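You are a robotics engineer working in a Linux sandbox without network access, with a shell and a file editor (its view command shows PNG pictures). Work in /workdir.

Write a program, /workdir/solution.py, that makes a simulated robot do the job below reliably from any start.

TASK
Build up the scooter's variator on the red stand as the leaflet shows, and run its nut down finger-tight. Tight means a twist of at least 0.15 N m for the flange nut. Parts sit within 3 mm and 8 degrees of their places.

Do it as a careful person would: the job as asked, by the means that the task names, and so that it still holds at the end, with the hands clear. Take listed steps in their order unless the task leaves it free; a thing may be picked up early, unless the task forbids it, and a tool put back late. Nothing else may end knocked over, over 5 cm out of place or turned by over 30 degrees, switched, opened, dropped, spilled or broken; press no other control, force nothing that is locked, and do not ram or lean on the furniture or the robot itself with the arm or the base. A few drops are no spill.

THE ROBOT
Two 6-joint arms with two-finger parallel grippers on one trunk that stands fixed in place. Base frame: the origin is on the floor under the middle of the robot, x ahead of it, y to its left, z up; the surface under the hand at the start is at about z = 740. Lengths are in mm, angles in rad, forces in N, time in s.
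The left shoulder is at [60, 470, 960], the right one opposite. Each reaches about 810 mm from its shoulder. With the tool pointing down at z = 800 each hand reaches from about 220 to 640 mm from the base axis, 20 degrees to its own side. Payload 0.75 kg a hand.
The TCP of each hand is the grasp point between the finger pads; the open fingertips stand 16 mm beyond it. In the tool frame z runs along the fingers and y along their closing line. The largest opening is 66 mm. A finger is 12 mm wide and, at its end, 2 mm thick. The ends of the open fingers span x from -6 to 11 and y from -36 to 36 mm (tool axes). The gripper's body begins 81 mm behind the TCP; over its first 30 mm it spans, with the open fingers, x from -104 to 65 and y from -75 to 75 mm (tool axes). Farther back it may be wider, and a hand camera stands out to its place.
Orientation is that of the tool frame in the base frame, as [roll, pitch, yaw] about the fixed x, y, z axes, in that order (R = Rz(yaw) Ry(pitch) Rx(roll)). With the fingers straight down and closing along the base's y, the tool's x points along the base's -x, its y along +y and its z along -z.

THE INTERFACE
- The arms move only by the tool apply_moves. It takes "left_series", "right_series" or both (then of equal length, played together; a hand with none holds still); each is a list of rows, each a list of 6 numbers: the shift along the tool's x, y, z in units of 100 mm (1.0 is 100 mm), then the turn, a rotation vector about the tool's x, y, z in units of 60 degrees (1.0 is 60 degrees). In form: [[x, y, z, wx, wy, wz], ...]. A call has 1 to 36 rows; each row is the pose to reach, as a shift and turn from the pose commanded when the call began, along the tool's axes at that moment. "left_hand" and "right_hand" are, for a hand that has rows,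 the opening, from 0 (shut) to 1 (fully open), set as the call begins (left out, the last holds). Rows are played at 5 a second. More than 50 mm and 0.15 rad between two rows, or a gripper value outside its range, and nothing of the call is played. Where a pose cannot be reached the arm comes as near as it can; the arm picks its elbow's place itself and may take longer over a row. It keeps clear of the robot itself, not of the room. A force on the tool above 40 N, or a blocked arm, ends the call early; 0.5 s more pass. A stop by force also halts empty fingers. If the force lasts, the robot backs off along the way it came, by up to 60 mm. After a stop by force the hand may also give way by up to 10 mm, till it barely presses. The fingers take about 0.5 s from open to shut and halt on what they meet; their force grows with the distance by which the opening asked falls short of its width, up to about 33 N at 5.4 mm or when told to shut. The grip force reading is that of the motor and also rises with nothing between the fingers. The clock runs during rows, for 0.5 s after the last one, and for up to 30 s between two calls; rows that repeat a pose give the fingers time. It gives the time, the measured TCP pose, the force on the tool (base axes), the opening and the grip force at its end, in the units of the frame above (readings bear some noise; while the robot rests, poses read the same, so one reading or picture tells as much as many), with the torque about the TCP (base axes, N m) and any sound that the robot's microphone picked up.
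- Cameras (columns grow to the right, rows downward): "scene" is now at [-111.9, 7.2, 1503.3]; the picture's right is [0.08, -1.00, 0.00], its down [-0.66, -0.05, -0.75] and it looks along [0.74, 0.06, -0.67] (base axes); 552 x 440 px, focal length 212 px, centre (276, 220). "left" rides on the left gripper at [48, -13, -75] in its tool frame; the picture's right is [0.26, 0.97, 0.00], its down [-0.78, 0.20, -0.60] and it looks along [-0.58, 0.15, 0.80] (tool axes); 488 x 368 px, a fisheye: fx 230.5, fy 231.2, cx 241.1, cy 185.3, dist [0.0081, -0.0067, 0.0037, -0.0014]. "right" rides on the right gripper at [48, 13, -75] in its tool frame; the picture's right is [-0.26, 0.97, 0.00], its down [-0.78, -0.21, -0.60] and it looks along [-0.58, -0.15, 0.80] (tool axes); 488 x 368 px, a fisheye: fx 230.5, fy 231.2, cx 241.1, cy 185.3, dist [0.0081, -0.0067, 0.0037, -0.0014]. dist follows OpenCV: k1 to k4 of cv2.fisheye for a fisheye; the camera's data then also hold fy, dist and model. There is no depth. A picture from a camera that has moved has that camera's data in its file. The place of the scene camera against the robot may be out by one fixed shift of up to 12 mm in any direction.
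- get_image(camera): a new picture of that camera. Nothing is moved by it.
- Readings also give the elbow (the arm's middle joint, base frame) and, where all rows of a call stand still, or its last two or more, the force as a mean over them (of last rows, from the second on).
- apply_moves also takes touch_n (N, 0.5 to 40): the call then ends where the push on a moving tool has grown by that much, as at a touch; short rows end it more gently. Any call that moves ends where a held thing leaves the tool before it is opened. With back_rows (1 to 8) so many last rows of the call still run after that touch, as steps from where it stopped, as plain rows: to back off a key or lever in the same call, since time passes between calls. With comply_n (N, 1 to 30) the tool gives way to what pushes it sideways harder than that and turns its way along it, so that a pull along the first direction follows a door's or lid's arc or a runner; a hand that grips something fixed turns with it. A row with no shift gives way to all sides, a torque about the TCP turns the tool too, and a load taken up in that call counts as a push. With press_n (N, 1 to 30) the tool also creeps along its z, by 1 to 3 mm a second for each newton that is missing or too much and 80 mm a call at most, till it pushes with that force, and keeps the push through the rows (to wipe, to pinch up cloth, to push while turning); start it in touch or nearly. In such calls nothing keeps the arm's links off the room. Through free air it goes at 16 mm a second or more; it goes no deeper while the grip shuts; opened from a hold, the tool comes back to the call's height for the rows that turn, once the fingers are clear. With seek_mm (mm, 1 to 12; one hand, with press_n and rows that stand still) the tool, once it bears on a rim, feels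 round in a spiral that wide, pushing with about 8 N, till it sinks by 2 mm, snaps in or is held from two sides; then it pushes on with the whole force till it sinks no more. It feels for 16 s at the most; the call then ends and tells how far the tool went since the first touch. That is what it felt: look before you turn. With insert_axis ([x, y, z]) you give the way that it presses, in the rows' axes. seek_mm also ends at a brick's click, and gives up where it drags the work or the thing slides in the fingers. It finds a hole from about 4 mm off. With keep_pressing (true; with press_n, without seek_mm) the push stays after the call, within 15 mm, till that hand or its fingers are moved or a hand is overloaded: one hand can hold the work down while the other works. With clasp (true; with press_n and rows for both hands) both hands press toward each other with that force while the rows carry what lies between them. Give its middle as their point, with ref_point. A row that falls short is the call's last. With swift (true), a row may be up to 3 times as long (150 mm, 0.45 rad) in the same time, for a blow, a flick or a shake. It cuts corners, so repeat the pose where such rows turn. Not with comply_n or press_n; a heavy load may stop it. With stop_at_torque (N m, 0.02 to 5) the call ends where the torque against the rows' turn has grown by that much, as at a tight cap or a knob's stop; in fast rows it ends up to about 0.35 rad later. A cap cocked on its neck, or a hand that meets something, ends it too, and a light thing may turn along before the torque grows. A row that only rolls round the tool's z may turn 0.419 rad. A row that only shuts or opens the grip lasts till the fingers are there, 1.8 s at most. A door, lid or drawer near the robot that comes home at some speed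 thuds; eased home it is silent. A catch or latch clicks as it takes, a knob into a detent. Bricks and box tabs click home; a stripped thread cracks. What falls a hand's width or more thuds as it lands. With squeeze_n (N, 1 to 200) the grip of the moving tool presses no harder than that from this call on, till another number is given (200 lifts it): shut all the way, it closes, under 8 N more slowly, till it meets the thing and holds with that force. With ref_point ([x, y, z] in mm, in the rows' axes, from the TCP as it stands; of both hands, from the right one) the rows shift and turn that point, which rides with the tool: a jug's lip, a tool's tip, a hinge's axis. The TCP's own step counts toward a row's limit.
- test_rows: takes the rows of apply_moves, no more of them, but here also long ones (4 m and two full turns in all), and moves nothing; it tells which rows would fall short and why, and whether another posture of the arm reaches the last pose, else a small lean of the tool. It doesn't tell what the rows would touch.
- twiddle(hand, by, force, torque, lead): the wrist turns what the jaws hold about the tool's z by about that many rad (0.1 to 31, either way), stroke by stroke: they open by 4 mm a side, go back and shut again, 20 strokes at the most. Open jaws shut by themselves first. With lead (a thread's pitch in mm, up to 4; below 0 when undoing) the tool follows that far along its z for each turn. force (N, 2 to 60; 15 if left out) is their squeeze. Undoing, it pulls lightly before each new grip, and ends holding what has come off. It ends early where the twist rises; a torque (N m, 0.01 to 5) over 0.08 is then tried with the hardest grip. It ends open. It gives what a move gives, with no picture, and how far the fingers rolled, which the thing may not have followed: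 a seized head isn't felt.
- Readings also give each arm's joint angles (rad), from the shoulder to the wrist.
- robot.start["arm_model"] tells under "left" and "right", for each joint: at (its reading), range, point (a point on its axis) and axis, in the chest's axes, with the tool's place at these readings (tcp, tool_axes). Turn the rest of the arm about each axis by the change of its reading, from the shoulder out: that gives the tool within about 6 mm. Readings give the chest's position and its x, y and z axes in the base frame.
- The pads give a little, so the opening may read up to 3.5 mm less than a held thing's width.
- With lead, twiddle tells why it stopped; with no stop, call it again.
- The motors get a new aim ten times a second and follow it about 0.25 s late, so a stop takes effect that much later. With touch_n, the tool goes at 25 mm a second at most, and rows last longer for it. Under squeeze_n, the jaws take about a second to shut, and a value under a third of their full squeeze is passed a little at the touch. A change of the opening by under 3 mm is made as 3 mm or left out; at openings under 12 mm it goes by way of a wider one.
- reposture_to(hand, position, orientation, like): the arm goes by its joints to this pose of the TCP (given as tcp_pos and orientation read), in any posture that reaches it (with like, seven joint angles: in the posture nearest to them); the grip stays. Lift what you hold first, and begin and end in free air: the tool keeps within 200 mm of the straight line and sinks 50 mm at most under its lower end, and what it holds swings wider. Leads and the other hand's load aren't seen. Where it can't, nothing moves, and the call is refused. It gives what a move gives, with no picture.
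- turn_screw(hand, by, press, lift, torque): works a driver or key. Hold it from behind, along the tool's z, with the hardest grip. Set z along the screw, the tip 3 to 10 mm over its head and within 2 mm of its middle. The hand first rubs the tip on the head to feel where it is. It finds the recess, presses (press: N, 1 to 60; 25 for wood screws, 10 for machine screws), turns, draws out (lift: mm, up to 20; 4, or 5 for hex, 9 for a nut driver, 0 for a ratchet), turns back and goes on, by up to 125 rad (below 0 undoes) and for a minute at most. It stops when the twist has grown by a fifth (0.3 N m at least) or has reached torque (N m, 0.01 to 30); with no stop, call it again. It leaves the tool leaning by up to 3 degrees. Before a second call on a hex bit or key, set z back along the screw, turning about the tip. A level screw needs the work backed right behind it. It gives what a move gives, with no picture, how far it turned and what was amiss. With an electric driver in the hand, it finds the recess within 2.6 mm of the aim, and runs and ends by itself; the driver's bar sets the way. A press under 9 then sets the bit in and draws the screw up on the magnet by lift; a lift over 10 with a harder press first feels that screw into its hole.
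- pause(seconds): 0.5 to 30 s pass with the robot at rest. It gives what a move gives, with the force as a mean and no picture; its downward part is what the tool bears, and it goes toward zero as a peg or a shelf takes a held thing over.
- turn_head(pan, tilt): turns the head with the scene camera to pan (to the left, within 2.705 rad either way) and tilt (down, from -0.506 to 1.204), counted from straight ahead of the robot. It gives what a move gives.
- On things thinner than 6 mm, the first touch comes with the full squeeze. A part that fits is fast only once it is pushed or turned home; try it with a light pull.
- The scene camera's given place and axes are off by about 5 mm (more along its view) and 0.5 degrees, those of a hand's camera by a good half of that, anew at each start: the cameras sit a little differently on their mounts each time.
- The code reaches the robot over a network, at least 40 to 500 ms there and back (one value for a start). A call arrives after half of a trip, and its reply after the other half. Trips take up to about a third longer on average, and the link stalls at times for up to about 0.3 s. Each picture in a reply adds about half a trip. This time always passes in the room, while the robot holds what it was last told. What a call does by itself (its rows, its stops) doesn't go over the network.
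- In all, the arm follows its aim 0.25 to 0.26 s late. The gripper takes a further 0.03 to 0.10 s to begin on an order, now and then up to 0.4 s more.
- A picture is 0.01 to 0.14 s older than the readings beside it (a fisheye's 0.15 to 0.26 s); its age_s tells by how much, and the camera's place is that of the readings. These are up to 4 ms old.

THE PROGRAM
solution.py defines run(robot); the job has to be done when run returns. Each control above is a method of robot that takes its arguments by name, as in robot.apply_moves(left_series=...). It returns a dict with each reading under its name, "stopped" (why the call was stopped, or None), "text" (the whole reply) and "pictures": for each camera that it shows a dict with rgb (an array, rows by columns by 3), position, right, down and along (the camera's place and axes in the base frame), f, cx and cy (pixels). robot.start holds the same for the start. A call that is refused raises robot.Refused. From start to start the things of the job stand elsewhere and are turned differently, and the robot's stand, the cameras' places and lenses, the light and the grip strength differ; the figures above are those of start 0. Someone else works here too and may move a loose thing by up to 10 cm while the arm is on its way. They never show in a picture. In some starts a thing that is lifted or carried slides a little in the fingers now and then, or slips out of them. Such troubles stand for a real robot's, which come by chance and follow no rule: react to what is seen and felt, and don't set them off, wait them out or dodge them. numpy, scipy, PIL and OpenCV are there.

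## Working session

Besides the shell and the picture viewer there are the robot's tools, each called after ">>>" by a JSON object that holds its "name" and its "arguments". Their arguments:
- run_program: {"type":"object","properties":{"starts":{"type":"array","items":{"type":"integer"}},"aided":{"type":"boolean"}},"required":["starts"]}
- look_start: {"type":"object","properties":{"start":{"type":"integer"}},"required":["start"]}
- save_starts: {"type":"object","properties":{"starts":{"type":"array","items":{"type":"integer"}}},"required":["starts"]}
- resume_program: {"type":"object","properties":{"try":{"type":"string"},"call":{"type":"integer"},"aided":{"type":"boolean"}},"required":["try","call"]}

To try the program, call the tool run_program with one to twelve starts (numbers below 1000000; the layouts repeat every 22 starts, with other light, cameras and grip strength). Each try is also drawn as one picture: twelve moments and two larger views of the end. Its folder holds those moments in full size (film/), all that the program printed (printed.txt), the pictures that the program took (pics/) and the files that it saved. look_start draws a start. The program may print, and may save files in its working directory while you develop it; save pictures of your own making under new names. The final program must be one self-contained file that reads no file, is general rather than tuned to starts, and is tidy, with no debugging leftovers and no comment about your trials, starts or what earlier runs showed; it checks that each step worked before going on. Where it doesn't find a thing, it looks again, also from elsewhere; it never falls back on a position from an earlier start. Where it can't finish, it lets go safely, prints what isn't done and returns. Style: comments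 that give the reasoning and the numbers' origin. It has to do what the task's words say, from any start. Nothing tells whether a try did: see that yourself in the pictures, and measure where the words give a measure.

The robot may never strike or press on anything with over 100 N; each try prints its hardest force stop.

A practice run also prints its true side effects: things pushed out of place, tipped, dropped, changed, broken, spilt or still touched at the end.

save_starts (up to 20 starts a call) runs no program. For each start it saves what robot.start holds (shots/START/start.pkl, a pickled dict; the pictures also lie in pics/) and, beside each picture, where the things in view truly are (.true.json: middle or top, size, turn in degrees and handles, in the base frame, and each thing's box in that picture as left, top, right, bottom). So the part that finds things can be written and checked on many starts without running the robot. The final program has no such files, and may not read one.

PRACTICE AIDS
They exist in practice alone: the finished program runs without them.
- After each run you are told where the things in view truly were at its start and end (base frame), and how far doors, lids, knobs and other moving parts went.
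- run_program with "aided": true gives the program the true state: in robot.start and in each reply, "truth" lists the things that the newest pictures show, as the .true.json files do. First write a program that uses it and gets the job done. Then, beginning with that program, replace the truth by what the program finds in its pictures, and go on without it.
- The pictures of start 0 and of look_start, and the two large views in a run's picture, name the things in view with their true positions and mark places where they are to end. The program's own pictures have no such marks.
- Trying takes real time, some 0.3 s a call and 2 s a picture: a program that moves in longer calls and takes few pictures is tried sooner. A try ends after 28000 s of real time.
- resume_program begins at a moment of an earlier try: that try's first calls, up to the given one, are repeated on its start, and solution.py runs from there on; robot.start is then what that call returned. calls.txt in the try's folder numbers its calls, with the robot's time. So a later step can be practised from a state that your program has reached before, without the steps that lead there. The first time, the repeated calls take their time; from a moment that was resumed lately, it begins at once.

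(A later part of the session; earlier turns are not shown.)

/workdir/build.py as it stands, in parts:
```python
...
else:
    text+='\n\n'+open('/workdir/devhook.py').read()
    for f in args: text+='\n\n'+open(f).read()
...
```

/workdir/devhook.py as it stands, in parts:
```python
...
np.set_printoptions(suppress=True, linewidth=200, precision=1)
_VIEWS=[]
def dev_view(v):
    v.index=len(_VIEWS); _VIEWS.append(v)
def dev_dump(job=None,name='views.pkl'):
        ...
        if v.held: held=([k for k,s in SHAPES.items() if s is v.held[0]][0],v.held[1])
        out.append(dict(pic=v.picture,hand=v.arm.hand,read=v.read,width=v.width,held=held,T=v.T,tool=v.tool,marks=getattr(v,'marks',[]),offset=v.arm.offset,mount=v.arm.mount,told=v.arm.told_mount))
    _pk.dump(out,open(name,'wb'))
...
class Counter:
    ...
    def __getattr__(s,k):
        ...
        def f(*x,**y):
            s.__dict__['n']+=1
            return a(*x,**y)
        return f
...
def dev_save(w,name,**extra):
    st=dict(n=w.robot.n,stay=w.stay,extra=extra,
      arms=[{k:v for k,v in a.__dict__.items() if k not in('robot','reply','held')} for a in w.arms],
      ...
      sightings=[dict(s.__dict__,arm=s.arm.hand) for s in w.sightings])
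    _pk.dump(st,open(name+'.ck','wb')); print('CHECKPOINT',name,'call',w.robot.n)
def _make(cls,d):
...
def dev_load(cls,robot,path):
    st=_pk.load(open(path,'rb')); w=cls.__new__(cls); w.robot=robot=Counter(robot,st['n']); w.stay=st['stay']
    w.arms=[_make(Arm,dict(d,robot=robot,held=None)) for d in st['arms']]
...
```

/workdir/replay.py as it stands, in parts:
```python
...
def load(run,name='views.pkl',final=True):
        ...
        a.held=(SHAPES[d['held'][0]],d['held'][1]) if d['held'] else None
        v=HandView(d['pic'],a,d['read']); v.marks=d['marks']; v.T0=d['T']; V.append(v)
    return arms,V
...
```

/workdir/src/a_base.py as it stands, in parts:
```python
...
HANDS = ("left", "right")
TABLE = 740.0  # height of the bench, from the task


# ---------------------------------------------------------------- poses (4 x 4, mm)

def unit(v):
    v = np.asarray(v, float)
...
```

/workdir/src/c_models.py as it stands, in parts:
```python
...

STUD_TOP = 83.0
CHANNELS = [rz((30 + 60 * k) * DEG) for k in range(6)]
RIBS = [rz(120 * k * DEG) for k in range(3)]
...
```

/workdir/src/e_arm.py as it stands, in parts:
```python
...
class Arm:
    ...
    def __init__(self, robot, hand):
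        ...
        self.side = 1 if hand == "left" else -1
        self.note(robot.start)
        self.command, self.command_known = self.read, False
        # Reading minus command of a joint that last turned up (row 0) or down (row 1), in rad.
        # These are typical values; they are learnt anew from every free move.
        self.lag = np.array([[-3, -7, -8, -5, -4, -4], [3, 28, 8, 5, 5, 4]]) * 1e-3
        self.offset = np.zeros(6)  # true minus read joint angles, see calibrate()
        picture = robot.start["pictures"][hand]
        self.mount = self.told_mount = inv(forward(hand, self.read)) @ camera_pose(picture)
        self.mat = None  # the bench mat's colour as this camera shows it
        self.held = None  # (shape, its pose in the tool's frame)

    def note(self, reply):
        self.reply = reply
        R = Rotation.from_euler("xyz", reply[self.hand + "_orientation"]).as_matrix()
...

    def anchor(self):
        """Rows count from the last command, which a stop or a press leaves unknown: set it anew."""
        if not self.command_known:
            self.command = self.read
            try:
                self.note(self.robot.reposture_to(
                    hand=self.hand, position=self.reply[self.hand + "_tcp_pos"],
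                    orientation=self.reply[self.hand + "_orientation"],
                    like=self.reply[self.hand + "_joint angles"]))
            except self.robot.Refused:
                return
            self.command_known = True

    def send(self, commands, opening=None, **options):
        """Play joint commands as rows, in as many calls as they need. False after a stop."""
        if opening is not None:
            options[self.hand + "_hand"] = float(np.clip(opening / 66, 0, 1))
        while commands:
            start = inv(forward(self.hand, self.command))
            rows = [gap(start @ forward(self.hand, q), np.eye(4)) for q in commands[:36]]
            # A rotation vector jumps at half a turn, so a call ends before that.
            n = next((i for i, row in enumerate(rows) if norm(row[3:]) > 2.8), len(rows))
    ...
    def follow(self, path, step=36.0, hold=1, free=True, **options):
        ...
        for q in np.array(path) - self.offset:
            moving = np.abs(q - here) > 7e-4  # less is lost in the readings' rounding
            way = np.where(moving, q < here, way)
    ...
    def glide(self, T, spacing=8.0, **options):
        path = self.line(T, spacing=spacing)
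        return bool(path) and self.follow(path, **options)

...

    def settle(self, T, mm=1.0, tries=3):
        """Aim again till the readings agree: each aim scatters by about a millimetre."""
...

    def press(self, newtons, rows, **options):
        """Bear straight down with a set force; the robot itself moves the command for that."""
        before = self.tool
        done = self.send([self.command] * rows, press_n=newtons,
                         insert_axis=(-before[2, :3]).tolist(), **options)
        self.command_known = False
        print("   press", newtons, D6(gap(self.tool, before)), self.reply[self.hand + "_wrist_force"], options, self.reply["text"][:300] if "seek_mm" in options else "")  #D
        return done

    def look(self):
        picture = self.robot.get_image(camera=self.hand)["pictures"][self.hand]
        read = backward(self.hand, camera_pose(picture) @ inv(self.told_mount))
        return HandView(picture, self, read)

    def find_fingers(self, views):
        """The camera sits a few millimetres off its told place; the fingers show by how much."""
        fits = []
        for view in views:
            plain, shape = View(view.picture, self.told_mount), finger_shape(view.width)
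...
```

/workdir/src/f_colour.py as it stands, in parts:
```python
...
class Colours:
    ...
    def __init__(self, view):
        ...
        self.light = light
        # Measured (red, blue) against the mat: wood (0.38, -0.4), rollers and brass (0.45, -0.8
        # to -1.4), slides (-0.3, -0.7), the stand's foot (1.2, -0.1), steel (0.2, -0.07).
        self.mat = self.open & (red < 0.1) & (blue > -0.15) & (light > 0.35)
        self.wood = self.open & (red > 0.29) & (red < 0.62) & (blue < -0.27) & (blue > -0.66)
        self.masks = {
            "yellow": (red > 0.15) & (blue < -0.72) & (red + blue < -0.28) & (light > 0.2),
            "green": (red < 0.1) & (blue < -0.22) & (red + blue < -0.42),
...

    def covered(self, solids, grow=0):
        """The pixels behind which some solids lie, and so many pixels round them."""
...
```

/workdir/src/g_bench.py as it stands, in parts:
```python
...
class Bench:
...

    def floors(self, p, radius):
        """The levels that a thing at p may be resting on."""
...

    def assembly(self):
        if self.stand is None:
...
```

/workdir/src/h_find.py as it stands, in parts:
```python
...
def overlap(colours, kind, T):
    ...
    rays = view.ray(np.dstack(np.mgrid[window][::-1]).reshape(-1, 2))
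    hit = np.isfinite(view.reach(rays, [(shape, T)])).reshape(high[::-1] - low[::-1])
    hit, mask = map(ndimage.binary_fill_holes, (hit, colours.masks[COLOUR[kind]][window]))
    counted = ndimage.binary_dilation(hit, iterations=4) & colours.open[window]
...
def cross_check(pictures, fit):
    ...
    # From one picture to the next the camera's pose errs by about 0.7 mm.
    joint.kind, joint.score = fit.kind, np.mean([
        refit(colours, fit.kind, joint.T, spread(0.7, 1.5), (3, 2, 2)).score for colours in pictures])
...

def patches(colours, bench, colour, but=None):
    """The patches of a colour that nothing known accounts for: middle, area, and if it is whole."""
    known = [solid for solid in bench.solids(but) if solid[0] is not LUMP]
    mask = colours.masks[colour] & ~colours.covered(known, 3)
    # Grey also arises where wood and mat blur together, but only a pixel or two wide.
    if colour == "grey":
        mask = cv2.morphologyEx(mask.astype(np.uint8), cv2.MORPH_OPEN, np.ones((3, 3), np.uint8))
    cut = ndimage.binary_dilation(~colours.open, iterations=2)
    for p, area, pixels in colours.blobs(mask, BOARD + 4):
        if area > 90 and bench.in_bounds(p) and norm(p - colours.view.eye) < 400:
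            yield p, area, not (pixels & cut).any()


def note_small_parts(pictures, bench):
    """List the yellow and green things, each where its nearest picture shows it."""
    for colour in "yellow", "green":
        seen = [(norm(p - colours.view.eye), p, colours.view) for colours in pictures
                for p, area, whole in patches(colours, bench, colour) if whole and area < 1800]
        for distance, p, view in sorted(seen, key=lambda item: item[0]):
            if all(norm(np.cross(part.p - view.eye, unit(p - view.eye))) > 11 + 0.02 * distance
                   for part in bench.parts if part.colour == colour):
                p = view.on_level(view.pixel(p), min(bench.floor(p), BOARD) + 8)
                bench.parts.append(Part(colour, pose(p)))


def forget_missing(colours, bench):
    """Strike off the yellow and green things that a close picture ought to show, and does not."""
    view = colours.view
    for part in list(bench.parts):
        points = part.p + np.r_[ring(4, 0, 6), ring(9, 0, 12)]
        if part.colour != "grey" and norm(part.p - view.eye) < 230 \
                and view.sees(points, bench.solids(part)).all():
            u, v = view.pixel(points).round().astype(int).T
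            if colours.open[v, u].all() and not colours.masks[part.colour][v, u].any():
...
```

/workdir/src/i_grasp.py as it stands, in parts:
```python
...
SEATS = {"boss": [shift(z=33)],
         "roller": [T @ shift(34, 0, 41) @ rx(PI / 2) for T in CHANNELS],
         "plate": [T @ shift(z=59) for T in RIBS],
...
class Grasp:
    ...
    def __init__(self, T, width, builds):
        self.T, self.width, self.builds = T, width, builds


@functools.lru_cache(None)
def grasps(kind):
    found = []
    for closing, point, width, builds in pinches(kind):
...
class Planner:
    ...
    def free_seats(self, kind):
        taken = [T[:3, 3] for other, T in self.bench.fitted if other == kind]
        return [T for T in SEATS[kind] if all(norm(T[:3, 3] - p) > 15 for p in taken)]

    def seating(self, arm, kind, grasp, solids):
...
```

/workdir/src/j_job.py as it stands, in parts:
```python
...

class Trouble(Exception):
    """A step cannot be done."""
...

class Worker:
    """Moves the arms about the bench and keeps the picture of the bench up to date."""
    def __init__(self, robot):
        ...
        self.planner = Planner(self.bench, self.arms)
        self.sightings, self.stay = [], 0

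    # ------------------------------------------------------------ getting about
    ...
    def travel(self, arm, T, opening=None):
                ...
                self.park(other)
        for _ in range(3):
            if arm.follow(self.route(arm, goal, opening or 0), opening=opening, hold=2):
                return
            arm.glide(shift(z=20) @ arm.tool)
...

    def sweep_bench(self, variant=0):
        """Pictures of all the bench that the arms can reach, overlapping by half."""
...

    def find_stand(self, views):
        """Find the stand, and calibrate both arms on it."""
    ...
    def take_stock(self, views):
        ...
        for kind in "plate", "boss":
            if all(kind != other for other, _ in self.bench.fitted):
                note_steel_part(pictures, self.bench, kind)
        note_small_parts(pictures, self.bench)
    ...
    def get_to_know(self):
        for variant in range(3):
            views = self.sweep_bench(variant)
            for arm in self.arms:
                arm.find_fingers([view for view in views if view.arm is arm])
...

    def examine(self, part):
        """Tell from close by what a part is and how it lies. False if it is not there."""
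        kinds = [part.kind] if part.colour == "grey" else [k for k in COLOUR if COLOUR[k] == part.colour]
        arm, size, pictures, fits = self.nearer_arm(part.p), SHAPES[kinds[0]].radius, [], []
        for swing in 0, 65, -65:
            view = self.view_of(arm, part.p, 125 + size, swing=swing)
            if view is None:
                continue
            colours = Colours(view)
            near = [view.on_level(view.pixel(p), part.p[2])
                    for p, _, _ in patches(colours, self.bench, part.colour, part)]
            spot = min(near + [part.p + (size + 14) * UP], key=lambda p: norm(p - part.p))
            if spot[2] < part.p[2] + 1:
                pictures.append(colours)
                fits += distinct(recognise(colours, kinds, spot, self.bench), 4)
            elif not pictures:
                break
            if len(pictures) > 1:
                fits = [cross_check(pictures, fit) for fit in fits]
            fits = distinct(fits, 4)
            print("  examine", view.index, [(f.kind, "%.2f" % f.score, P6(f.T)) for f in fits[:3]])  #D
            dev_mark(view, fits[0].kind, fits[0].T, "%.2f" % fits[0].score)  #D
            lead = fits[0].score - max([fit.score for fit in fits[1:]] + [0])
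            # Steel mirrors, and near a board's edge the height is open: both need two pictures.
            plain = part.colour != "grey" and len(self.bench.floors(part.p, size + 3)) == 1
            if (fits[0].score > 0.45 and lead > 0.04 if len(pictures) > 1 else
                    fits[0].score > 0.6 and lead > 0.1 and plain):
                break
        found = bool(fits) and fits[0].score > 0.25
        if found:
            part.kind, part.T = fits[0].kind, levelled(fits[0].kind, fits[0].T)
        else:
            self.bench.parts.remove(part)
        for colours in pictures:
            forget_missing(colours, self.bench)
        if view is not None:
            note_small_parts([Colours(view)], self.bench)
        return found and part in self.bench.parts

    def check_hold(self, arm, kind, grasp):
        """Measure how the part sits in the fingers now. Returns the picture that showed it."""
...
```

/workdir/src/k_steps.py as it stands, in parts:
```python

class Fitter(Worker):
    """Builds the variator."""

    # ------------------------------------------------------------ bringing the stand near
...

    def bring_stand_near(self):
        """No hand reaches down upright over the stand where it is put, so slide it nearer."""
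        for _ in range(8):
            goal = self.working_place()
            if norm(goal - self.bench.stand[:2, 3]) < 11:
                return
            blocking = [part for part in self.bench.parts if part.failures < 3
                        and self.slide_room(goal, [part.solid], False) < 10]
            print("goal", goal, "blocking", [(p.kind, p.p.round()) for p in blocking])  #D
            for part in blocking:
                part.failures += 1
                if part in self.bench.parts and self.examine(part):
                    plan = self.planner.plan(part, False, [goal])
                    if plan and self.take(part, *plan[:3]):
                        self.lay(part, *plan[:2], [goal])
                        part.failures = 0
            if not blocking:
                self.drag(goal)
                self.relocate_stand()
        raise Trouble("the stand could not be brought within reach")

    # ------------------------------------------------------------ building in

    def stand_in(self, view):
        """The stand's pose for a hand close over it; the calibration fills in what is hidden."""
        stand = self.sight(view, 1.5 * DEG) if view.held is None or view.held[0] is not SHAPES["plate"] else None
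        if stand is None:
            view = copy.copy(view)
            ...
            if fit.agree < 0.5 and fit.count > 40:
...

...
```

```bash
cd /workdir && cp -r src src_v1 && python3 - <<'EOF'
import re
def sub(path, old, new, count=1):
    s=open(path).read()
    assert s.count(old)>=1, (path, old)
    assert count!=1 or s.count(old)==1, (path, old, s.count(old))
    open(path,'w').write(s.replace(old,new))
open('edit.py','w').write('''def sub(path, old, new):
    path='/workdir/src/'+path+'.py'
    s=open(path).read()
    assert s.count(old)==1, (path, old, s.count(old))
    open(path,'w').write(s.replace(old,new))
def between(path, start, end, new):
    path='/workdir/src/'+path+'.py'
    s=open(path).read()
    assert s.count(start)==1, (path, start, s.count(start))
    i=s.index(start); j=s.index(end,i+1) if end else len(s)
    open(path,'w').write(s[:i]+new+s[j:])
''')
exec(open('edit.py').read())

sub('a_base','''TABLE = 740.0  # height of the bench, from the task
''','''TABLE = 740.0  # height of the bench, from the task


class Trouble(Exception):
    """A step did not go as planned."""
''')

# ---- arm
sub('e_arm','[[-3, -7, -8, -5, -4, -4], [3, 28, 8, 5, 5, 4]]','[[-3, -2, -4, -3, -4, -4], [3, 38, 12, 3, 4, 4]]')
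sub('e_arm','''            self.command, self.command_known = self.read, False

    @property
    def q''','''            self.command, self.command_known = self.read, False
        if self.held and self.width < 4:
            self.held = None
            raise Trouble(f"a part has slipped out of the {self.hand} hand")

    @property
    def q''')
sub('e_arm','''        self.note(robot.start)
        self.command,''','''        self.held = None  # (shape, its pose in the tool's frame)
        self.note(robot.start)
        self.command,''')
sub('e_arm','''        self.held = None  # (shape, its pose in the tool's frame)

    def note''','''
    def note''')
between('e_arm','    def anchor(self):','    def send(','''    def anchor(self):
        """Rows count from the last command, which a stop or a press leaves unknown.

        It is set anew in the middle of each joint's friction, so that the arm stays where it is.
        """
        if self.command_known:
            return
        self.command = self.read
        for q in self.read - self.lag.mean(0), self.read:
            T = forward(self.hand, q)
            try:
                reply = self.robot.reposture_to(
                    hand=self.hand, position=T[:3, 3].tolist(),
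                    orientation=Rotation.from_matrix(T[:3, :3]).as_euler("xyz").tolist(),
                    like=self.reply[self.hand + "_joint angles"])
            except self.robot.Refused:
                continue
            self.command, self.command_known = q, True
            return self.note(reply)

''')
sub('e_arm',"moving = np.abs(q - here) > 7e-4  # less is lost in the readings' rounding","moving = np.abs(q - here) > 1.2e-3  # less is lost in the readings' noise")
sub('e_arm','''        path = self.line(T, spacing=spacing)
        return bool(path) and self.follow(path, **options)''','''        """Move straight and slowly; short rows keep the joints calm where they turn back."""
        path = self.line(T, spacing=spacing)
        return bool(path) and self.follow(path, step=10.0, **options)''')
sub('e_arm','def settle(self, T, mm=1.0, tries=3):','def settle(self, T, mm=1.2, tries=3):')
between('e_arm','    def press(self','    def look(','''    def press(self, newtons, rows, **options):
        """Bear straight down with a set force; the robot itself moves the command for that."""
        before = self.tool  #D
        done = self.send([self.command] * rows, press_n=newtons,
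                         insert_axis=(-self.tool[2, :3]).tolist(), **options)
        self.command_known = False
        print("   press", newtons, D6(gap(self.tool, before)), self.reply[self.hand + "_wrist_force"])  #D
        return done

    def roll(self, angle, step, **options):
        """Turn the wrist alone, as far as its range goes. False after a stop."""
        angle = np.clip(self.read[5] + angle, LOWEST[5] + 0.05, HIGHEST[5] - 0.05) - self.read[5]
        turns = np.linspace(0, angle, int(abs(angle) / step) + 2)[1:]
        done = self.send([self.command + a * np.eye(6)[5] for a in turns], **options)
        self.command_known &= "press_n" not in options
        return done

''')

# ---- colours
sub('f_colour','''"yellow": (red > 0.15) & (blue < -0.72) & (red + blue < -0.28) & (light > 0.2),''',
 '''"yellow": (red > 0.15) & (blue < np.minimum(-0.08 - 1.5 * red, -0.45)) & (light > 0.2),''')
sub('f_colour','''rollers and brass (0.45, -0.8
        # to -1.4), slides (-0.3, -0.7), the stand's foot (1.2, -0.1), steel (0.2, -0.07).''',
'''rollers and brass (0.45, -0.8
        # to -1.4; in a glare 0.25, -0.5), slides (-0.3, -0.7), the stand's foot (1.2, -0.1) and
        # steel (0.2, -0.07).''')

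# ---- bench
between('g_bench','    def floors(self','    def assembly(','''    def from_stud(self, p):
        return np.inf if self.stand is None else norm((p - self.stand[:3, 3])[:2])

    def seats(self, kind):
        return [T for other, T in self.fitted if other == kind]

    def floors(self, p, radius):
        """The levels that a thing at p may be resting on."""
        if self.from_stud(p) < RIM:  # the plate, or else the pulley's floor and its walls
            return TABLE + np.array([55.5] if self.seats("plate") else [31, 38])
        levels = np.minimum(self.floor(p + ring(radius, 0, 12)), BOARD)
        on_foot = self.stand is not None and np.abs(carry(inv(self.stand), p)[:2]).max() < 70
        return np.unique(np.r_[levels, [TABLE + 11] * bool(on_foot)])

''')
sub('c_models','STUD_TOP = 83.0\n','STUD_TOP, RIM = 83.0, 62.0\n')
sub('i_grasp','''        taken = [T[:3, 3] for other, T in self.bench.fitted if other == kind]
        return [T for T in SEATS[kind] if all(norm(T[:3, 3] - p) > 15 for p in taken)]''',
'''        return [T for T in SEATS[kind]
                if all(norm((T - taken)[:3, 3]) > 15 for taken in self.bench.seats(kind))]''')
sub('i_grasp','T @ shift(34, 0, 41) @ rx(PI / 2)','T @ shift(33.7, 0, 41) @ rx(PI / 2)')

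# ---- finding
sub('h_find','''    hit = np.isfinite(view.reach(rays, [(shape, T)])).reshape(high[::-1] - low[::-1])
''','''    hit = view.reach(rays, [(shape, T)]) < view.reach(rays, view.screens)
    hit = hit.reshape(high[::-1] - low[::-1])
''')
between('h_find','def patches(','def forget_missing(','''def patches(colours, bench, colour, but=None):
    """The patches of a colour that nothing known accounts for: middle, area, and if it is whole."""
    view = colours.view
    # Nothing on the stand or the plate is yellow or green, so a stray part shows on them too.
    bare = [LUMP] + [STAND, SHAPES["plate"]] * (colour != "grey")
    known = [solid for solid in bench.solids(but) if solid[0] not in bare]
    mask = colours.masks[colour] & ~colours.covered(known, 3)
    # Grey also arises where wood and mat blur together, but only a pixel or two wide.
    if colour == "grey":
        mask = cv2.morphologyEx(mask.astype(np.uint8), cv2.MORPH_OPEN, np.ones((3, 3), np.uint8))
    cut = ndimage.binary_dilation(~colours.open, iterations=2)
    for p, area, pixels in colours.blobs(mask, BOARD + 4):
        ray, length = unit(p - view.eye), norm(p - view.eye)
        nearer = min(view.reach(ray[None], bench.assembly())[0] - 8, length)
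        p, area = view.eye + nearer * ray, area * (nearer / length) ** 2
        if area > 90 and bench.in_bounds(p) and nearer < 400:
            yield p, area, not (pixels & cut).any()


def note_small_parts(pictures, bench):
    """List the yellow and green things, each where its nearest picture shows it."""
    for colour in "yellow", "green":
        seen = [(norm(p - colours.view.eye), p, colours.view) for colours in pictures
                for p, area, whole in patches(colours, bench, colour) if whole and area < 1800]
        for distance, p, view in sorted(seen, key=lambda item: item[0]):
            if all(norm(np.cross(part.p - view.eye, unit(p - view.eye))) > 11 + 0.02 * distance
                   for part in bench.parts if part.colour == colour):
                if bench.from_stud(p) > RIM:
                    p = view.on_level(view.pixel(p), min(bench.floor(p), BOARD) + 8)
                bench.parts.append(Part(colour, pose(p)))


''')
sub('h_find','''                bench.parts.remove(part)


def note_steel''','''                print("  forgetting", part.kind or part.colour, part.p, "in view", view.index)  #D
                bench.parts.remove(part)


def note_steel''')

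# ---- worker
between('j_job','class Trouble(Exception)','class Worker','')
sub('j_job','''        self.sightings, self.stay = [], 0
''','''        self.sightings, self.stay, self.sweeps = [], 0, 0
        self.carried = None  # the part last taken, with its grasp
''')
sub('j_job','''                if self.bench.stand is None or norm((p - self.bench.stand[:3, 3])[:2]) < 62 \\
''','''                if self.bench.stand is None or self.bench.from_stud(p) < RIM \\
''')
between('j_job','    def sweep_bench(','    def find_stand(','''    def sweep_bench(self):
        """Pictures of all the bench that the arms can reach, each time from other places."""
        views, n = [], self.sweeps
        self.sweeps += 1
        for arm in self.arms:
            for x, y in (400, 340), (600, 340), (610, 110), (420, 100):
                p = np.array([x + 30 * np.sin(2 * n), arm.side * (y + 40 * np.sin(n)), TABLE])
                views.append(self.view_of(arm, p, 250, lean=5, swing=25 * np.sin(4 * n), off=8))
            self.park(arm)
        return [view for view in views if view]

''')
sub('j_job','''            if all(kind != other for other, _ in self.bench.fitted):
''','''            if not self.bench.seats(kind):
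''')
sub('j_job','''        for variant in range(3):
            views = self.sweep_bench(variant)
''','''        for _ in range(3):
            views = self.sweep_bench()
''')
between('j_job','    def examine(',None,'''    def examine(self, part):
        """Tell from close by what a part is and how it lies. False if it is not there."""
        bench, grey = self.bench, part.colour == "grey"
        kinds = [part.kind] if grey else [kind for kind in COLOUR if COLOUR[kind] == part.colour]
        arm, size = self.nearer_arm(part.p), SHAPES[kinds[0]].radius
        strayed = bench.from_stud(part.p) < RIM
        around, pictures, fits = [], [], []
        for swing in 0, 65, -65:
            view = self.view_of(arm, part.p, 125 + size, swing=swing)
            if view is None:
                continue
            around.append(Colours(view))
            colours = around[-1].among(bench.assembly() * strayed)
            spots = [view.on_level(view.pixel(p), part.p[2])
                     for p, _, _ in patches(colours, bench, part.colour, part)]
            spots = [p for p in spots if norm(p - part.p) < size + 14] + [part.p] * (grey and strayed)
            if not spots:
                if pictures or strayed:
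                    continue
                break
            pictures.append(colours)
            found = recognise(colours, kinds, min(spots, key=lambda p: norm(p - part.p)), bench)
            fits += distinct(found + ([track(colours, part.kind, part.T)] if part.kind else []), 4)
            if len(pictures) > 1:
                fits = [cross_check(pictures, fit) for fit in fits]
            fits = distinct(fits, 4)
            print("  examine", view.index, [(f.kind, "%.2f" % f.score, P6(f.T)) for f in fits[:2]])  #D
            dev_mark(view, fits[0].kind, fits[0].T, "%.2f" % fits[0].score)  #D
            lead = fits[0].score - max([fit.score for fit in fits[1:]] + [0])
            # Steel mirrors, and near a board's edge the height is open: both need two pictures.
            plain = not grey and not strayed and len(bench.floors(part.p, size + 3)) == 1
            if (fits[0].score > 0.45 and lead > 0.04 if len(pictures) > 1 else
                    fits[0].score > 0.6 and lead > 0.1 and plain):
                break
        bench.parts.remove(part)
        if fits and fits[0].score > 0.25 and all(
                norm((fits[0].T - T)[:3, 3]) > 5 for _, T in bench.assembly()):
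            part.kind, part.T = fits[0].kind, levelled(fits[0].kind, fits[0].T)
            # The same thing may have been listed twice, from two sides.
            bench.parts = [other for other in bench.parts if other.colour != part.colour
                           or norm((other.p - part.p)[:2]) > 11] + [part]
        for colours in around:
            forget_missing(colours, bench)
        note_small_parts(around[-1:], bench)
        return part in bench.parts

    def check_hold(self, arm, kind, grasp):
        """Measure how the part sits in the fingers now. Returns the picture that showed it."""
        view = arm.look()
        view.held = None
        colours, shape, expected = Colours(view.place()), SHAPES[kind], view.tool @ inv(grasp.T)
        prior = spread((2.5, 0.8, 2.5), (3, 10, 3), view.tool)

        def best(starts):
            return max((refit(colours, kind, T, prior, (5, 4, 3, 3, 2, 2)) for T in starts),
                       key=lambda fit: fit.score)

        fit = best([expected, sweep(view, shape, expected, 0.05, 1.5)[0]])
        if fit.score < 0.45:  # it may have slid along the pads, or swung between them
            moves = [shift(x, 0, z) @ pose(PAD) @ ry(angle * DEG) @ pose(-PAD)
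                     for x in (-4, 0, 4) for z in (0, 5) for angle in (-20, 0, 20)]
            slid = best([view.tool @ move @ inv(grasp.T) for move in moves])
            fit = slid if slid.score > fit.score + 0.1 else fit
        print("  hold", view.index, "w %.1f" % arm.width, "%.2f %.2f %d" % (fit.score, fit.agree, fit.count), D6(gap(inv(view.tool) @ fit.T, inv(grasp.T))))  #D
        dev_mark(view, kind, fit.T, "hold %.2f" % fit.score)  #D
        if fit.score > 0.3:
            grasp.T = inv(fit.T) @ view.tool
        arm.held = view.held = shape, inv(grasp.T)
        return view.place()

    def take(self, part, arm, grasp, opening):
        """Pick a part up. False if it was no longer where it had been seen, or did not come."""
        strayed = self.bench.from_stud(part.p) < RIM
        lift = max(ENTRY[part.kind] * strayed, 30)
        self.travel(arm, part.T @ grasp.T @ shift(z=-30), opening)
        colours = Colours(arm.look()).among(self.bench.assembly() * strayed)
        fit = track(colours, part.kind, part.T)
        print("  pre-grasp", colours.view.index, "%.2f" % fit.score, D6(gap(fit.T, part.T)))  #D
        dev_mark(colours.view, part.kind, fit.T, "pre %.2f" % fit.score)  #D
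        if fit.score > 0.3:
            part.T = fit.T
        elif part.failures < 2:  # a part that stays put but shows badly is taken all the same
            return False
        T = part.T @ grasp.T
        for back in 14, 0:
            arm.glide(T @ shift(z=-back), spacing=5)
            arm.settle(T @ shift(z=-back))
        print("  at grasp", D6(gap(inv(T) @ arm.tool, np.eye(4))))  #D
        # Closing draws the part to the middle, but leaves it as it lay in the other directions.
        off = inv(T) @ arm.tool
        grasp.T = grasp.T @ shift(off[0, 3], 0, off[2, 3])
        arm.grip(0)
        if grasp.holds(arm.width):
            arm.glide(shift(z=lift) @ T, spacing=6)
            if grasp.holds(arm.width):
                self.bench.parts.remove(part)
                self.carried = part, grasp
                self.check_hold(arm, part.kind, grasp)
                return True
            if arm.width > 4:
                arm.glide(shift(z=3) @ T, spacing=6, free=False)
        print(f"the {part.kind} is not in the fingers as planned")
        self.let_go(arm, max(opening, arm.width + 6))
        return False

    def let_go(self, arm, opening, away=30):
        arm.held = None
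        arm.grip(opening)
        arm.withdraw(arm.tool @ shift(z=-away))

    def lay(self, arm, keep_clear=()):
        """Set the held part down on the mat, as near to the way it goes in as can be."""
        part, grasp = self.carried
        spots, solids = self.planner.spots(arm, part, keep_clear), self.bench.solids()
        T = self.planner.laying(arm, part, grasp, spots, solids)[1]
        if T is not None:
            tool = T @ grasp.T
        elif spots:  # it sits askew in the fingers, and has to settle as it will
            tool = pose(spots[0]) @ DOWN
            T = tool @ inv(grasp.T)
            tool = shift(z=max(foot(SHAPES[part.kind], T) + TABLE - T[2, 3], 17)) @ tool
        else:
            raise Trouble(f"there is no place to put the {part.kind}")
        self.travel(arm, shift(z=22) @ tool)
        self.check_hold(arm, part.kind, grasp)
        arm.glide(shift(z=3) @ (tool if T is None else T @ grasp.T), spacing=5)
        arm.press(2, 7)
        part.T, part.laid, part.failures = arm.tool @ inv(grasp.T), part.laid + 1, 0
        print("  laid", P6(part.T), "foot %.1f" % (part.p[2] - foot(SHAPES[part.kind], part.T)), "lean %.0f" % lean(arm.tool))  #D
        self.let_go(arm, arm.width + 10)
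        self.bench.parts.append(part)

    def clear_away(self, part, keep_clear):
        """Move a part that is in the way to a free place."""
        if part in self.bench.parts and self.examine(part):
            plan = self.planner.plan(part, False, keep_clear)
            if plan and self.take(part, *plan[:3]):
                self.lay(plan[0], keep_clear)
            else:
                part.failures += 1

    def candidates(self, kind):
        found = [part for part in self.bench.parts
                 if part.kind == kind or part.kind is None and part.colour == COLOUR[kind]]
        return sorted(found, key=lambda part: (part.failures, self.bench.from_stud(part.p) > RIM,
                                               -part.laid, part.kind is None, part.p[0]))

    def fetch(self, kind):
        """Get a part into a hand, held so that it can be built in. Returns arm and grasp."""
        for _ in range(16):
            if not self.candidates(kind):
                raise Trouble(f"no {kind} is in sight")
            part = self.candidates(kind)[0]
            if not self.examine(part) or part.kind != kind:
                continue
            plan = self.planner.plan(part)
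            if plan and self.take(part, *plan[:3]):
                arm, grasp, _, direct = plan
                if direct and self.planner.seating(arm, kind, grasp, self.bench.solids())[0] < np.inf:
                    return arm, grasp
                self.lay(arm)
                continue
            part.failures += 1
            if plan is None and part.failures > 1:  # its neighbours may leave the fingers no room
                for other in [other for other in self.bench.parts if other is not part]:
                    if norm(other.p - part.p) < other.solid[0].radius + part.solid[0].radius + 25:
                        self.clear_away(other, [part.p[:2]])
        raise Trouble(f"the {kind} could not be picked up")
''')
sub('j_job','''        if T is not None:
            tool = T @ grasp.T
        elif spots:  # it sits askew in the fingers, and has to settle as it will
            tool = pose(spots[0]) @ DOWN
            T = tool @ inv(grasp.T)
            tool = shift(z=max(foot(SHAPES[part.kind], T) + TABLE - T[2, 3], 17)) @ tool
        else:
            raise Trouble(f"there is no place to put the {part.kind}")
        self.travel(arm, shift(z=22) @ tool)
        self.check_hold(arm, part.kind, grasp)
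        arm.glide(shift(z=3) @ (tool if T is None else T @ grasp.T), spacing=5)
''','''        if not spots:
            raise Trouble(f"there is no place to put the {part.kind}")
        if T is None:  # it sits askew in the fingers, and has to settle as it will
            T = pose(spots[0]) @ DOWN @ inv(grasp.T)
            T = shift(z=max(foot(SHAPES[part.kind], T) + TABLE - T[2, 3], 17)) @ T
        self.travel(arm, shift(z=22) @ T @ grasp.T)
        self.check_hold(arm, part.kind, grasp)
        arm.glide(shift(z=3) @ T @ grasp.T, spacing=5)
''')
sub('i_grasp','''        self.T, self.width, self.builds = T, width, builds
''','''        self.T, self.width, self.builds = T, width, builds

    def holds(self, opening):
        """Whether fingers that halted at this opening have the part; the pads give up to 3.5 mm."""
        return self.width - 4.5 < opening < self.width + 2.5
''')
sub('f_colour','''    def covered(self''','''    def among(self, solids):
        """This picture, for fitting a part that these solids may partly hide."""
        colours = copy.copy(self)
        colours.view = copy.copy(self.view)
        colours.view.screens = self.view.screens + solids
        return colours

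    def covered(self''')
sub('h_find','''    joint.kind, joint.score''','''    joint.kind, joint.score''') if False else None

# ---- steps
between('k_steps','    def bring_stand_near(',None,'''    def bring_stand_near(self):
        """No hand reaches down upright over the stand where it is put, so slide it nearer."""
        for _ in range(8):
            goal = self.working_place()
            # Once parts are in, a little creeping under the pushes is let pass.
            if self.bench.from_stud(np.r_[goal, 0]) < (25 if self.bench.fitted else 11):
                return
            blocking = [part for part in self.bench.parts
                        if part.failures < 3 and self.bench.from_stud(part.p) > RIM
                        and self.slide_room(goal, [part.solid], False) < 10]
            print("goal", goal, "blocking", [(p.kind, p.p.round()) for p in blocking])  #D
            for part in blocking:
                self.clear_away(part, [goal])
            if not blocking:
                self.drag(goal)
                self.relocate_stand()
        raise Trouble("the stand could not be brought within reach")

    # ------------------------------------------------------------ looking at the work

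    def stand_in(self, view):
        """The stand's pose as a hand close over it sees it; what is hidden is taken as known."""
        bench, behind = self.bench, copy.copy(view)
        behind.screens = view.screens + self.fitted_solids()
        prior = spread((2, 2, 1), (0.3, 0.3, 0.6))
        fit = fit_edges([behind], STAND, bench.stand, prior, (5, 4, 3, 2, 2))
        if fit.agree < 0.7:
            found = sweep(behind, STAND, bench.stand, 2.5 * DEG)[0]
            found = pose(view.on_level(view.pixel(found[:3, 3]), TABLE), bench.stand[:3, :3])
            other = fit_edges([behind], STAND, found, spread((3, 3, 1), (0.3, 0.3, 2)))
            fit = other if other.agree > fit.agree + 0.1 else fit
        print("  stand in", view.index, view.arm.hand, "%.2f" % fit.agree, fit.count, D6(gap(fit.T, bench.stand)))  #D
        dev_mark(view, "stand", fit.T)  #D
        if fit.agree < 0.4 and fit.count > 40:
            raise Trouble("the stand is no longer where it was")
        # The stand creeps when it is pushed; one picture is only half believed.
        d = gap(fit.T, bench.stand) * [1, 1, 0, 0, 0, 1]
        bench.stand = nudge(bench.stand, 0.5 * d * min(fit.count / 400, 1))
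        return fit.T

    def work_picture(self, view):
        """A picture of the stand, placed by the stand itself so that the arm's errors drop out."""
        seen = self.stand_in(view)
        view, move = copy.copy(view), self.bench.stand @ inv(seen)
        view.T, view.screens = move @ view.T, [(shape, move @ T) for shape, T in view.screens]
        return Colours(view), self.bench.stand

    def measure(self, kind, seat, pictures):
        """The fit of a part at its seat, and its pose in the stand's frame."""
        others = [(STAND, np.eye(4))] + [(SHAPES[other], T) for other, T in self.bench.fitted
                                         if T is not seat]
        placed = []
        for colours, stand in pictures:
            placed.append(colours.among([]))
            view = placed[-1].view
            view.T = inv(stand) @ view.T
            view.screens = [(shape, inv(stand) @ T) for shape, T in view.screens] + others
        fit = fit_edges([colours.view for colours in placed], SHAPES[kind], seat,
                        spread(2.5, 6), (6, 5, 4, 3, 3, 2, 2))
        each = [refit(colours, kind, fit.T, spread(0.5, 1), (2, 2)) for colours in placed]
        fit.score = np.average([one.score for one in each], weights=[one.count + 1 for one in each])
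        for colours, one in zip(placed, each):  #D
            dev_mark(_VIEWS[colours.view.index], kind, _VIEWS[colours.view.index].T @ inv(colours.view.T) @ fit.T, "seat %.2f" % one.score)  #D
        return fit

    def sits_well(self, kind, seat, fit):
        """The task allows 3 mm and 8 degrees; the plate must also leave room for the slides."""
        off = gap(inv(seat) @ fit.T, np.eye(4))
        angles = off[3:5] if kind in ("boss", "roller", "nut") else off[3:]
        print("  seat", kind, "%.2f %.2f %d" % (fit.score, fit.agree, fit.count), P6(fit.T), D6(off))  #D
        return (fit.score > 0.33 and np.abs(off[:3]).max() < 2.8
                and norm(angles) < (2 if kind == "plate" else 6.5) * DEG)

    def inspect(self, arm, kind, seats):
        """Check some seats from two sides, or from four when in doubt. True if all is well.

        A part that does not sit well is listed as loose again, so that it is built in anew.
        """
        bench, pictures = self.bench, []
        middle = np.mean([seat[:3, 3] for seat in seats], 0)
        for swings in (-50, 40), (-130, 110):
            for swing in swings:
                view = self.view_of(arm, carry(bench.stand, middle), 145, lean=0, swing=swing, off=8)
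                if view is not None:
                    pictures.append(self.work_picture(view))
            fits = [(seat, self.measure(kind, seat, pictures)) for seat in seats if pictures]
            wrong = [(seat, fit) for seat, fit in fits if not self.sits_well(kind, seat, fit)]
            if not wrong:
                return True
        for seat, fit in wrong:
            print(f"a {kind} does not sit well")
            bench.fitted = [item for item in bench.fitted if item[1] is not seat]
            if fit.score > 0.33:
                bench.parts.append(Part(COLOUR[kind], bench.stand @ fit.T, kind))
        note_small_parts([colours for colours, _ in pictures], bench)
        return False

    # ------------------------------------------------------------ building in

    def aim(self, arm, kind, grasp, seat):
        """The tool's pose with the held part in its seat, from one picture of both."""
        T = self.stand_in(self.check_hold(arm, kind, grasp)) @ seat @ grasp.T
        if arm.joints(T, -0.05) is None or lean(T) > LEAN[kind] + 8:
            raise Trouble(f"the {kind} has turned in the fingers")
        return T

    def height(self, arm, T):
        return (arm.tool - T)[2, 3]

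    def feel_in(self, arm, kind, grasp, seat, top, coax=None):
        """Lower a part into the opening that it meets at this height over its seat.

        Where it lands on the rim, it is lifted, measured again and tried a little aside.
        Returns the tool's pose with the part in its seat.
        """
        for aside in SEARCH:
            T = self.aim(arm, kind, grasp, seat) @ shift(*aside)
            arm.glide(shift(z=top + 4) @ T, spacing=3)
            arm.settle(shift(z=top + 4) @ T, 0.9)
            over = gap(arm.tool, T)  #D
            arm.glide(shift(z=top - 8) @ T, spacing=2.5, free=False)
            print("  feel", aside, "over", D6(over), "then", D6(gap(arm.tool, T)), "top %.1f" % top, arm.reply[arm.hand + "_wrist_force"])  #D
            if coax and self.height(arm, T) > top - 6:
                coax()
                print("  coaxed", (arm.tool - T)[:3, 3])  #D
            if self.height(arm, T) < top - 4.5:
                return T
            arm.glide(shift(z=top + 10) @ T)
        raise Trouble(f"the {kind} does not go in")

    def thread_on(self, arm, kind, grasp, seat, coax=None):
        top = STUD_TOP + foot(SHAPES[kind], seat) - seat[2, 3]
        return self.feel_in(arm, kind, grasp, seat, top, coax)

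    def fit_boss(self, arm, grasp, seat):
        T = self.thread_on(arm, "boss", grasp, seat)
        # The fingertips stay over the pulley's hub (40 mm high); the boss slides the rest.
        tips = carry(inv(self.bench.stand) @ T, (3, 0, 16))[2]
        arm.glide(shift(z=max(44 - tips, 3)) @ T, spacing=5, free=False)
        print("  down", D6(gap(arm.tool, T)), arm.reply[arm.hand + "_wrist_force"])  #D

    def fit_roller(self, arm, grasp, seat):
        T = self.aim(arm, "roller", grasp, seat)
        arm.glide(shift(z=11) @ T, spacing=5)
        arm.settle(shift(z=11) @ T)
        # At 3 mm the roller is between the channel's walls, and the fingertips are over them.
        arm.glide(shift(z=3) @ T, spacing=3)
        print("  down", D6(gap(arm.tool, T)), arm.reply[arm.hand + "_wrist_force"])  #D

    def fit_plate(self, arm, grasp, seat):
        T = self.thread_on(arm, "plate", grasp, seat)
        arm.glide(shift(z=10) @ T, spacing=4, free=False)
        # More of the stand shows from here, to turn the notches onto the ribs by.
        T = self.aim(arm, "plate", grasp, seat)
        arm.glide(shift(z=5) @ T, spacing=3, free=False)
        arm.glide(T, spacing=3, free=False)
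        print("  down", D6(gap(arm.tool, T)), arm.reply[arm.hand + "_wrist_force"])  #D

    def fit_slide(self, arm, grasp, seat):
        # Its lower end meets the top of the rib 9 mm over the seat.
        T = self.feel_in(arm, "slide", grasp, seat, 9, lambda: arm.press(6, 6))
        arm.press(10, 10)
        print("  down", D6(gap(arm.tool, T)), arm.reply[arm.hand + "_wrist_force"])  #D

    def fit_nut(self, arm, grasp, seat):
        def twirl():
            """Turned to and fro under a light push, the nut finds the stud's plain tip."""
            first = -1.4 * np.sign(arm.read[5])
            for angle in first, -first:
                arm.roll(angle, 0.1, press_n=4, stop_at_torque=0.2)

        self.thread_on(arm, "nut", grasp, seat, twirl)
        arm.roll(2 * PI, 0.1, press_n=4, stop_at_torque=0.2)

    def build_in(self, kind):
        arm, grasp = self.fetch(kind)
        seat = self.planner.seating(arm, kind, grasp, self.bench.solids())[1]
        self.travel(arm, shift(z=ENTRY[kind]) @ self.bench.stand @ seat @ grasp.T)
        getattr(self, "fit_" + kind)(arm, grasp, seat)
        self.bench.fitted.append((kind, seat))
        if kind == "nut":
            return
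        arm.held = None
        arm.grip(grasp.width + (5 if kind == "roller" else 8))
        arm.withdraw(shift(z=40) @ arm.tool @ shift(z=-10))
        self.inspect(arm, kind, [seat])

    # ------------------------------------------------------------ running the nut down

    def nut_in(self, arm):
        """The nut's pose on the stud, upright, as the open hand round it sees it."""
        view = arm.look()
        stand, colours = self.stand_in(view), Colours(view)
        flats = heading((inv(stand) @ view.tool)[:, 0])
        fit = max((refit(colours, "nut", stand @ shift(z=z) @ rz(flats + angle * DEG),
                         spread((0.4, 0.4, 3), (1, 1, 10)))
                   for z in range(73, 86, 3) for angle in (-20, 0, 20)), key=lambda fit: fit.score)
        T = inv(stand) @ fit.T
        print("  nut %.2f" % fit.score, P6(T))  #D
        dev_mark(view, "nut", fit.T)  #D
        return pose(carry(stand, T[2, 3] * UP)) @ rz(heading(fit.T[:, 0])), T[2, 3]

    def run_nut_down(self):
        """Stroke by stroke of the wrist, 1.25 mm a turn, till it twice stops on the twist."""
        arm = min(self.arms, key=lambda arm: norm((arm.tool - self.bench.stand)[:3, 3]))
        arm.held, stops, stopped = None, 0, False
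        for _ in range(20):
            arm.grip(34)
            nut, height = self.nut_in(arm)
            # Home, the nut's middle is 72 mm up, and its first turn starts at 79 mm.
            stops += stopped and height < 75.5
            if stops == 2:
                return self.let_go(arm, 40, 70)
            # The fingertips end 1.5 mm over the flange; the wrist starts from its far end.
            holds = [nut @ rz(k * PI / 3) @ DOWN @ shift(-2 * stopped, 0, -13.2) for k in range(6)]
            holds = [T for T in holds if arm.joints(T, 0.05) is not None]
            if not holds:
                raise Trouble("the nut is out of reach")
            T = min(holds, key=lambda T: arm.joints(T)[5])
            arm.follow([arm.joints(T)], hold=2)
            arm.settle(T)
            arm.grip(0)
            if arm.width < 14:
                self.bench.fitted.pop()
                self.let_go(arm, 40, 70)
                raise Trouble("the nut is not on the stud")
            if stopped and height >= 75.5:  # it has gone on askew: back off and start again
                arm.roll(PI / 3, 0.1, stop_at_torque=0.02) if False else None
            push = {"press_n": 4} if height > 78.5 else {}
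            # After a stop, a short slow stroke asks for more; past 0.5 rad the pads would jump.
            angle, step, torque = (0.4, 0.02, 0.28) if stopped else (2 * PI, 0.1, 0.18)
            arm.roll(angle, step, stop_at_torque=torque, **push)
            stopped = "torque" in (arm.reply["stopped"] or "")
            print("  stroke", "q5 %.2f" % arm.read[5], "w %.1f" % arm.width, arm.reply[arm.hand + "_torque"], stopped)  #D
        raise Trouble("the nut does not get tight")

    # ------------------------------------------------------------ the whole job

    def rise(self):
        """Lift the hands straight out of whatever they are at."""
        for arm in self.arms:
            if not arm.held and arm.width < 30:
                arm.grip(arm.width + 6)
            arm.withdraw(forward(arm.hand, self.raised(arm, arm.q, TABLE + 150)))

    def recover(self):
        """After a mishap nothing is taken as known: empty the hands and look at all again."""
        self.rise()
        self.relocate_stand()
        for arm in self.arms:
            if arm.held:
                self.lay(arm)
        strays = [part for part in self.bench.parts if self.bench.from_stud(part.p) < RIM]
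        views = [self.view_of(arm, carry(self.bench.stand, 45 * UP), 170, off=8) for arm in self.arms]
        self.take_stock([view for view in views if view] + self.sweep_bench())
        self.bench.parts += [part for part in strays if part.colour == "grey"]

    def do_step(self, kind, count):
        bench, upset = self.bench, False
        for _ in range(count + 7):
            try:
                if upset:
                    self.recover()
                upset = False
                if len(bench.seats(kind)) < count:
                    self.bring_stand_near()
                    self.build_in(kind)
                    dev_save(self, "%s%d" % (kind, len(bench.seats(kind)))) if kind != "nut" else None  #D
                if len(bench.seats(kind)) < count:
                    continue
                if kind == "nut":
                    return self.run_nut_down()
                # Each part was checked as it went in, but a later one may have jogged it.
                if count == 1 or self.inspect(self.nearer_arm(bench.stand[:3, 3]), kind, bench.seats(kind)):
                    return
            except (Trouble, self.robot.Refused) as trouble:
                print(trouble)
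                upset = True
        raise Trouble(f"the {kind} step kept going wrong")

    def stand_back(self):
        self.rise()
        for arm in self.arms:
            if arm.held:
                self.lay(arm)
            self.park(arm)


def run(robot):
    robot = Counter(robot)  #D
    fitter, left = Fitter(robot), dict(STEPS)
    try:
        fitter.get_to_know()
        dev_save(fitter, "survey")  #D
        for kind, count in STEPS:
            fitter.do_step(kind, count)
            del left[kind]
    except Exception as error:
        __import__("traceback").print_exc()  #D
        print(f"stopping: {error}")
    try:
        fitter.stand_back()
    except Exception as error:
        print(f"the hands could not be drawn back: {error}")
    dev_dump()  #D
    print("not done: " + ", ".join(left) if left else "the variator is built and its nut is tight")
''')
sub('k_steps','''            if stopped and height >= 75.5:  # it has gone on askew: back off and start again
                arm.roll(PI / 3, 0.1, stop_at_torque=0.02) if False else None
''','')
sub('k_steps','''

class Fitter(Worker):''','''

STEPS = ("boss", 1), ("roller", 6), ("plate", 1), ("slide", 3), ("nut", 1)  # as on the leaflet
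# Where a part is tried in turn (tool x and y, mm). The camera judges x worst, along its view.
SEARCH = (0, 0), (0, 0), (1.8, 0), (-1.8, 0), (0, 1.8), (0, -1.8), (3.5, 0), (-3.5, 0)


class Fitter(Worker):''')
EOF
grep -n "Lost\|close_views\|\.seen\b" src/*.py | head -20
```

```text
src/e_arm.py:244:        self.seen = inv(view.T) @ fit.T
src/e_arm.py:247:        ray = self.seen[:3, 3]
src/e_arm.py:276:            rows.append(s.whiten @ gap(inv(eye) @ stand(x, s.stay), s.seen))
src/e_arm.py:282:        T = camera(s, s.arm.offset) @ s.seen
src/j_job.py:141:        close = self.close_views = [view for view in close if view]
src/j_job.py:151:            sighting.seen = sighting.seen @ rz(np.argmax(marks) * PI / 3)
src/j_job.py:183:                return self.take_stock(views + self.close_views)
```

```bash
cd /workdir && python3 - <<'EOF'
exec(open('edit.py').read())
sub('k_steps','''        T = self.stand_in(self.check_hold(arm, kind, grasp)) @ seat @ grasp.T
''','''        place = self.stand_in(self.check_hold(arm, kind, grasp)) @ seat
        T = place @ grasp.T
        if kind == "nut" and lean(T) < 8:  # the wrist turns it, so the hand has to be upright
            T = pose(place[:3, 3]) @ upright(-T[:3, 2]) @ pose(-place[:3, 3]) @ T
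''')
between('k_steps','    def run_nut_down(self):','    # ------------------------------------------------------------ the whole job','''    def grip_nut(self, arm, nut, aside):
        """Shut the fingers on two flats, their tips 1.5 mm over the flange, the wrist wound back."""
        holds = [nut @ rz(k * PI / 3) @ DOWN @ shift(-aside, 0, -13.2) for k in range(6)]
        holds = [T for T in holds if arm.joints(T, 0.05) is not None]
        if not holds:
            raise Trouble("the nut is out of reach")
        T = min(holds, key=lambda T: arm.joints(T)[5])
        arm.follow([arm.joints(T)], hold=2)
        arm.settle(T)
        arm.grip(0)
        if arm.width < 14:  # the bare stud is 12 mm thick
            self.bench.fitted.pop()
            raise Trouble("the nut is not on the stud")

    def run_nut_down(self):
        """Stroke by stroke of the wrist, 1.25 mm a turn, till it has twice stopped on the twist."""
        top = self.bench.stand @ shift(z=95)
        arm = min(self.arms, key=lambda arm: norm((arm.tool - top)[:3, 3]))
        arm.held, stops, stopped = None, 0, False
        if norm((arm.tool - top)[:2, 3]) > 8:
            for above in 25, 0:
                self.travel(arm, shift(z=above) @ pose(top[:3, 3]) @ DOWN, 44)
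        for _ in range(20):
            arm.grip(34)
            nut, height = self.nut_in(arm)
            # The nut's middle is 79 mm up where the thread takes it, and 72 mm on the hub.
            stops += stopped and height < 75.5
            if stops == 2:
                return self.let_go(arm, 40, 70)
            if stopped:  # a slow short stroke asks for more; past 0.5 rad the pads would jump
                self.grip_nut(arm, nut, 2)
                arm.roll(0.4, 0.02, stop_at_torque=0.28)
            else:
                self.grip_nut(arm, nut, 0)
                arm.roll(2 * PI, 0.1, stop_at_torque=0.18, **{"press_n": 4} if height > 78.5 else {})
            stopped = "torque" in (arm.reply["stopped"] or "")
            print("  stroke", "q5 %.2f" % arm.read[5], "w %.1f" % arm.width, arm.reply[arm.hand + "_torque"], stopped)  #D
            if stopped and height > 77:  # it binds far from home: ease it, never force it
                arm.roll(-1.5, 0.1)
                stopped = False
        raise Trouble("the nut does not get tight")

''')
s=open('devhook.py').read()
s=s.replace("    v.index=len(_VIEWS); _VIEWS.append(v)","    v.index=len(_VIEWS); _VIEWS.append(v); v.truth=_LAST.get('truth'); v.call=_LAST.get('n')")
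s=s.replace("_VIEWS=[]","_VIEWS=[]; _LAST={}")
s=s.replace("told=v.arm.told_mount)","told=v.arm.told_mount,truth=v.truth,call=v.call)")
s=s.replace("            return a(*x,**y)","            r=a(*x,**y); _LAST.update(truth=r.get('truth'),n=s.n)\n            return r")
s=s.replace("st=dict(n=w.robot.n,stay=w.stay,","st=dict(n=w.robot.n,stay=w.stay,sweeps=w.sweeps,")
s=s.replace("w.stay=st['stay']","w.stay=st['stay']; w.sweeps=st.get('sweeps',1); w.carried=None")
s=s.replace("print('CHECKPOINT',name,'call',w.robot.n)","print('CHECKPOINT',name,'call',w.robot.n,'t %.0f'%w.arms[0].robot_time() if 0 else '', 'cpu %.0f'%__import__('time').process_time())")
s=s.replace(",'t %.0f'%w.arms[0].robot_time() if 0 else '', ",",")
open('devhook.py','w').write(s)
s=open('replay.py').read()
s=s.replace("v.T0=d['T'];","v.T0=d['T']; v.truth=d.get('truth'); v.call=d.get('call');")
open('replay.py','w').write(s)
open('res.py','w').write('''import sys,subprocess,pickle
run,ck=sys.argv[1:3]
open('/workdir/exp/_res.py','w').write("""
_Fitter=Fitter
def Fitter(robot):
    w=dev_load(_Fitter,robot.r,'/workdir/runs/%s/%s.ck'); w.get_to_know=lambda:None
    do=w.do_step
    def step(kind,count):
        order=[k for k,_ in STEPS]; last=max([order.index(k) for k,_ in w.bench.fitted]+[0])
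        if order.index(kind)>=last: do(kind,count)
    w.do_step=step
    return w
"""%(run,ck))
subprocess.run(['python3','/workdir/build.py','/workdir/exp/_res.py']+sys.argv[3:])
print([l for l in open('/workdir/runs/%s/printed.txt'%run) if l.startswith('CHECKPOINT '+ck+' ')])
''')
EOF
python3 build.py
```

```text
(no output)
```

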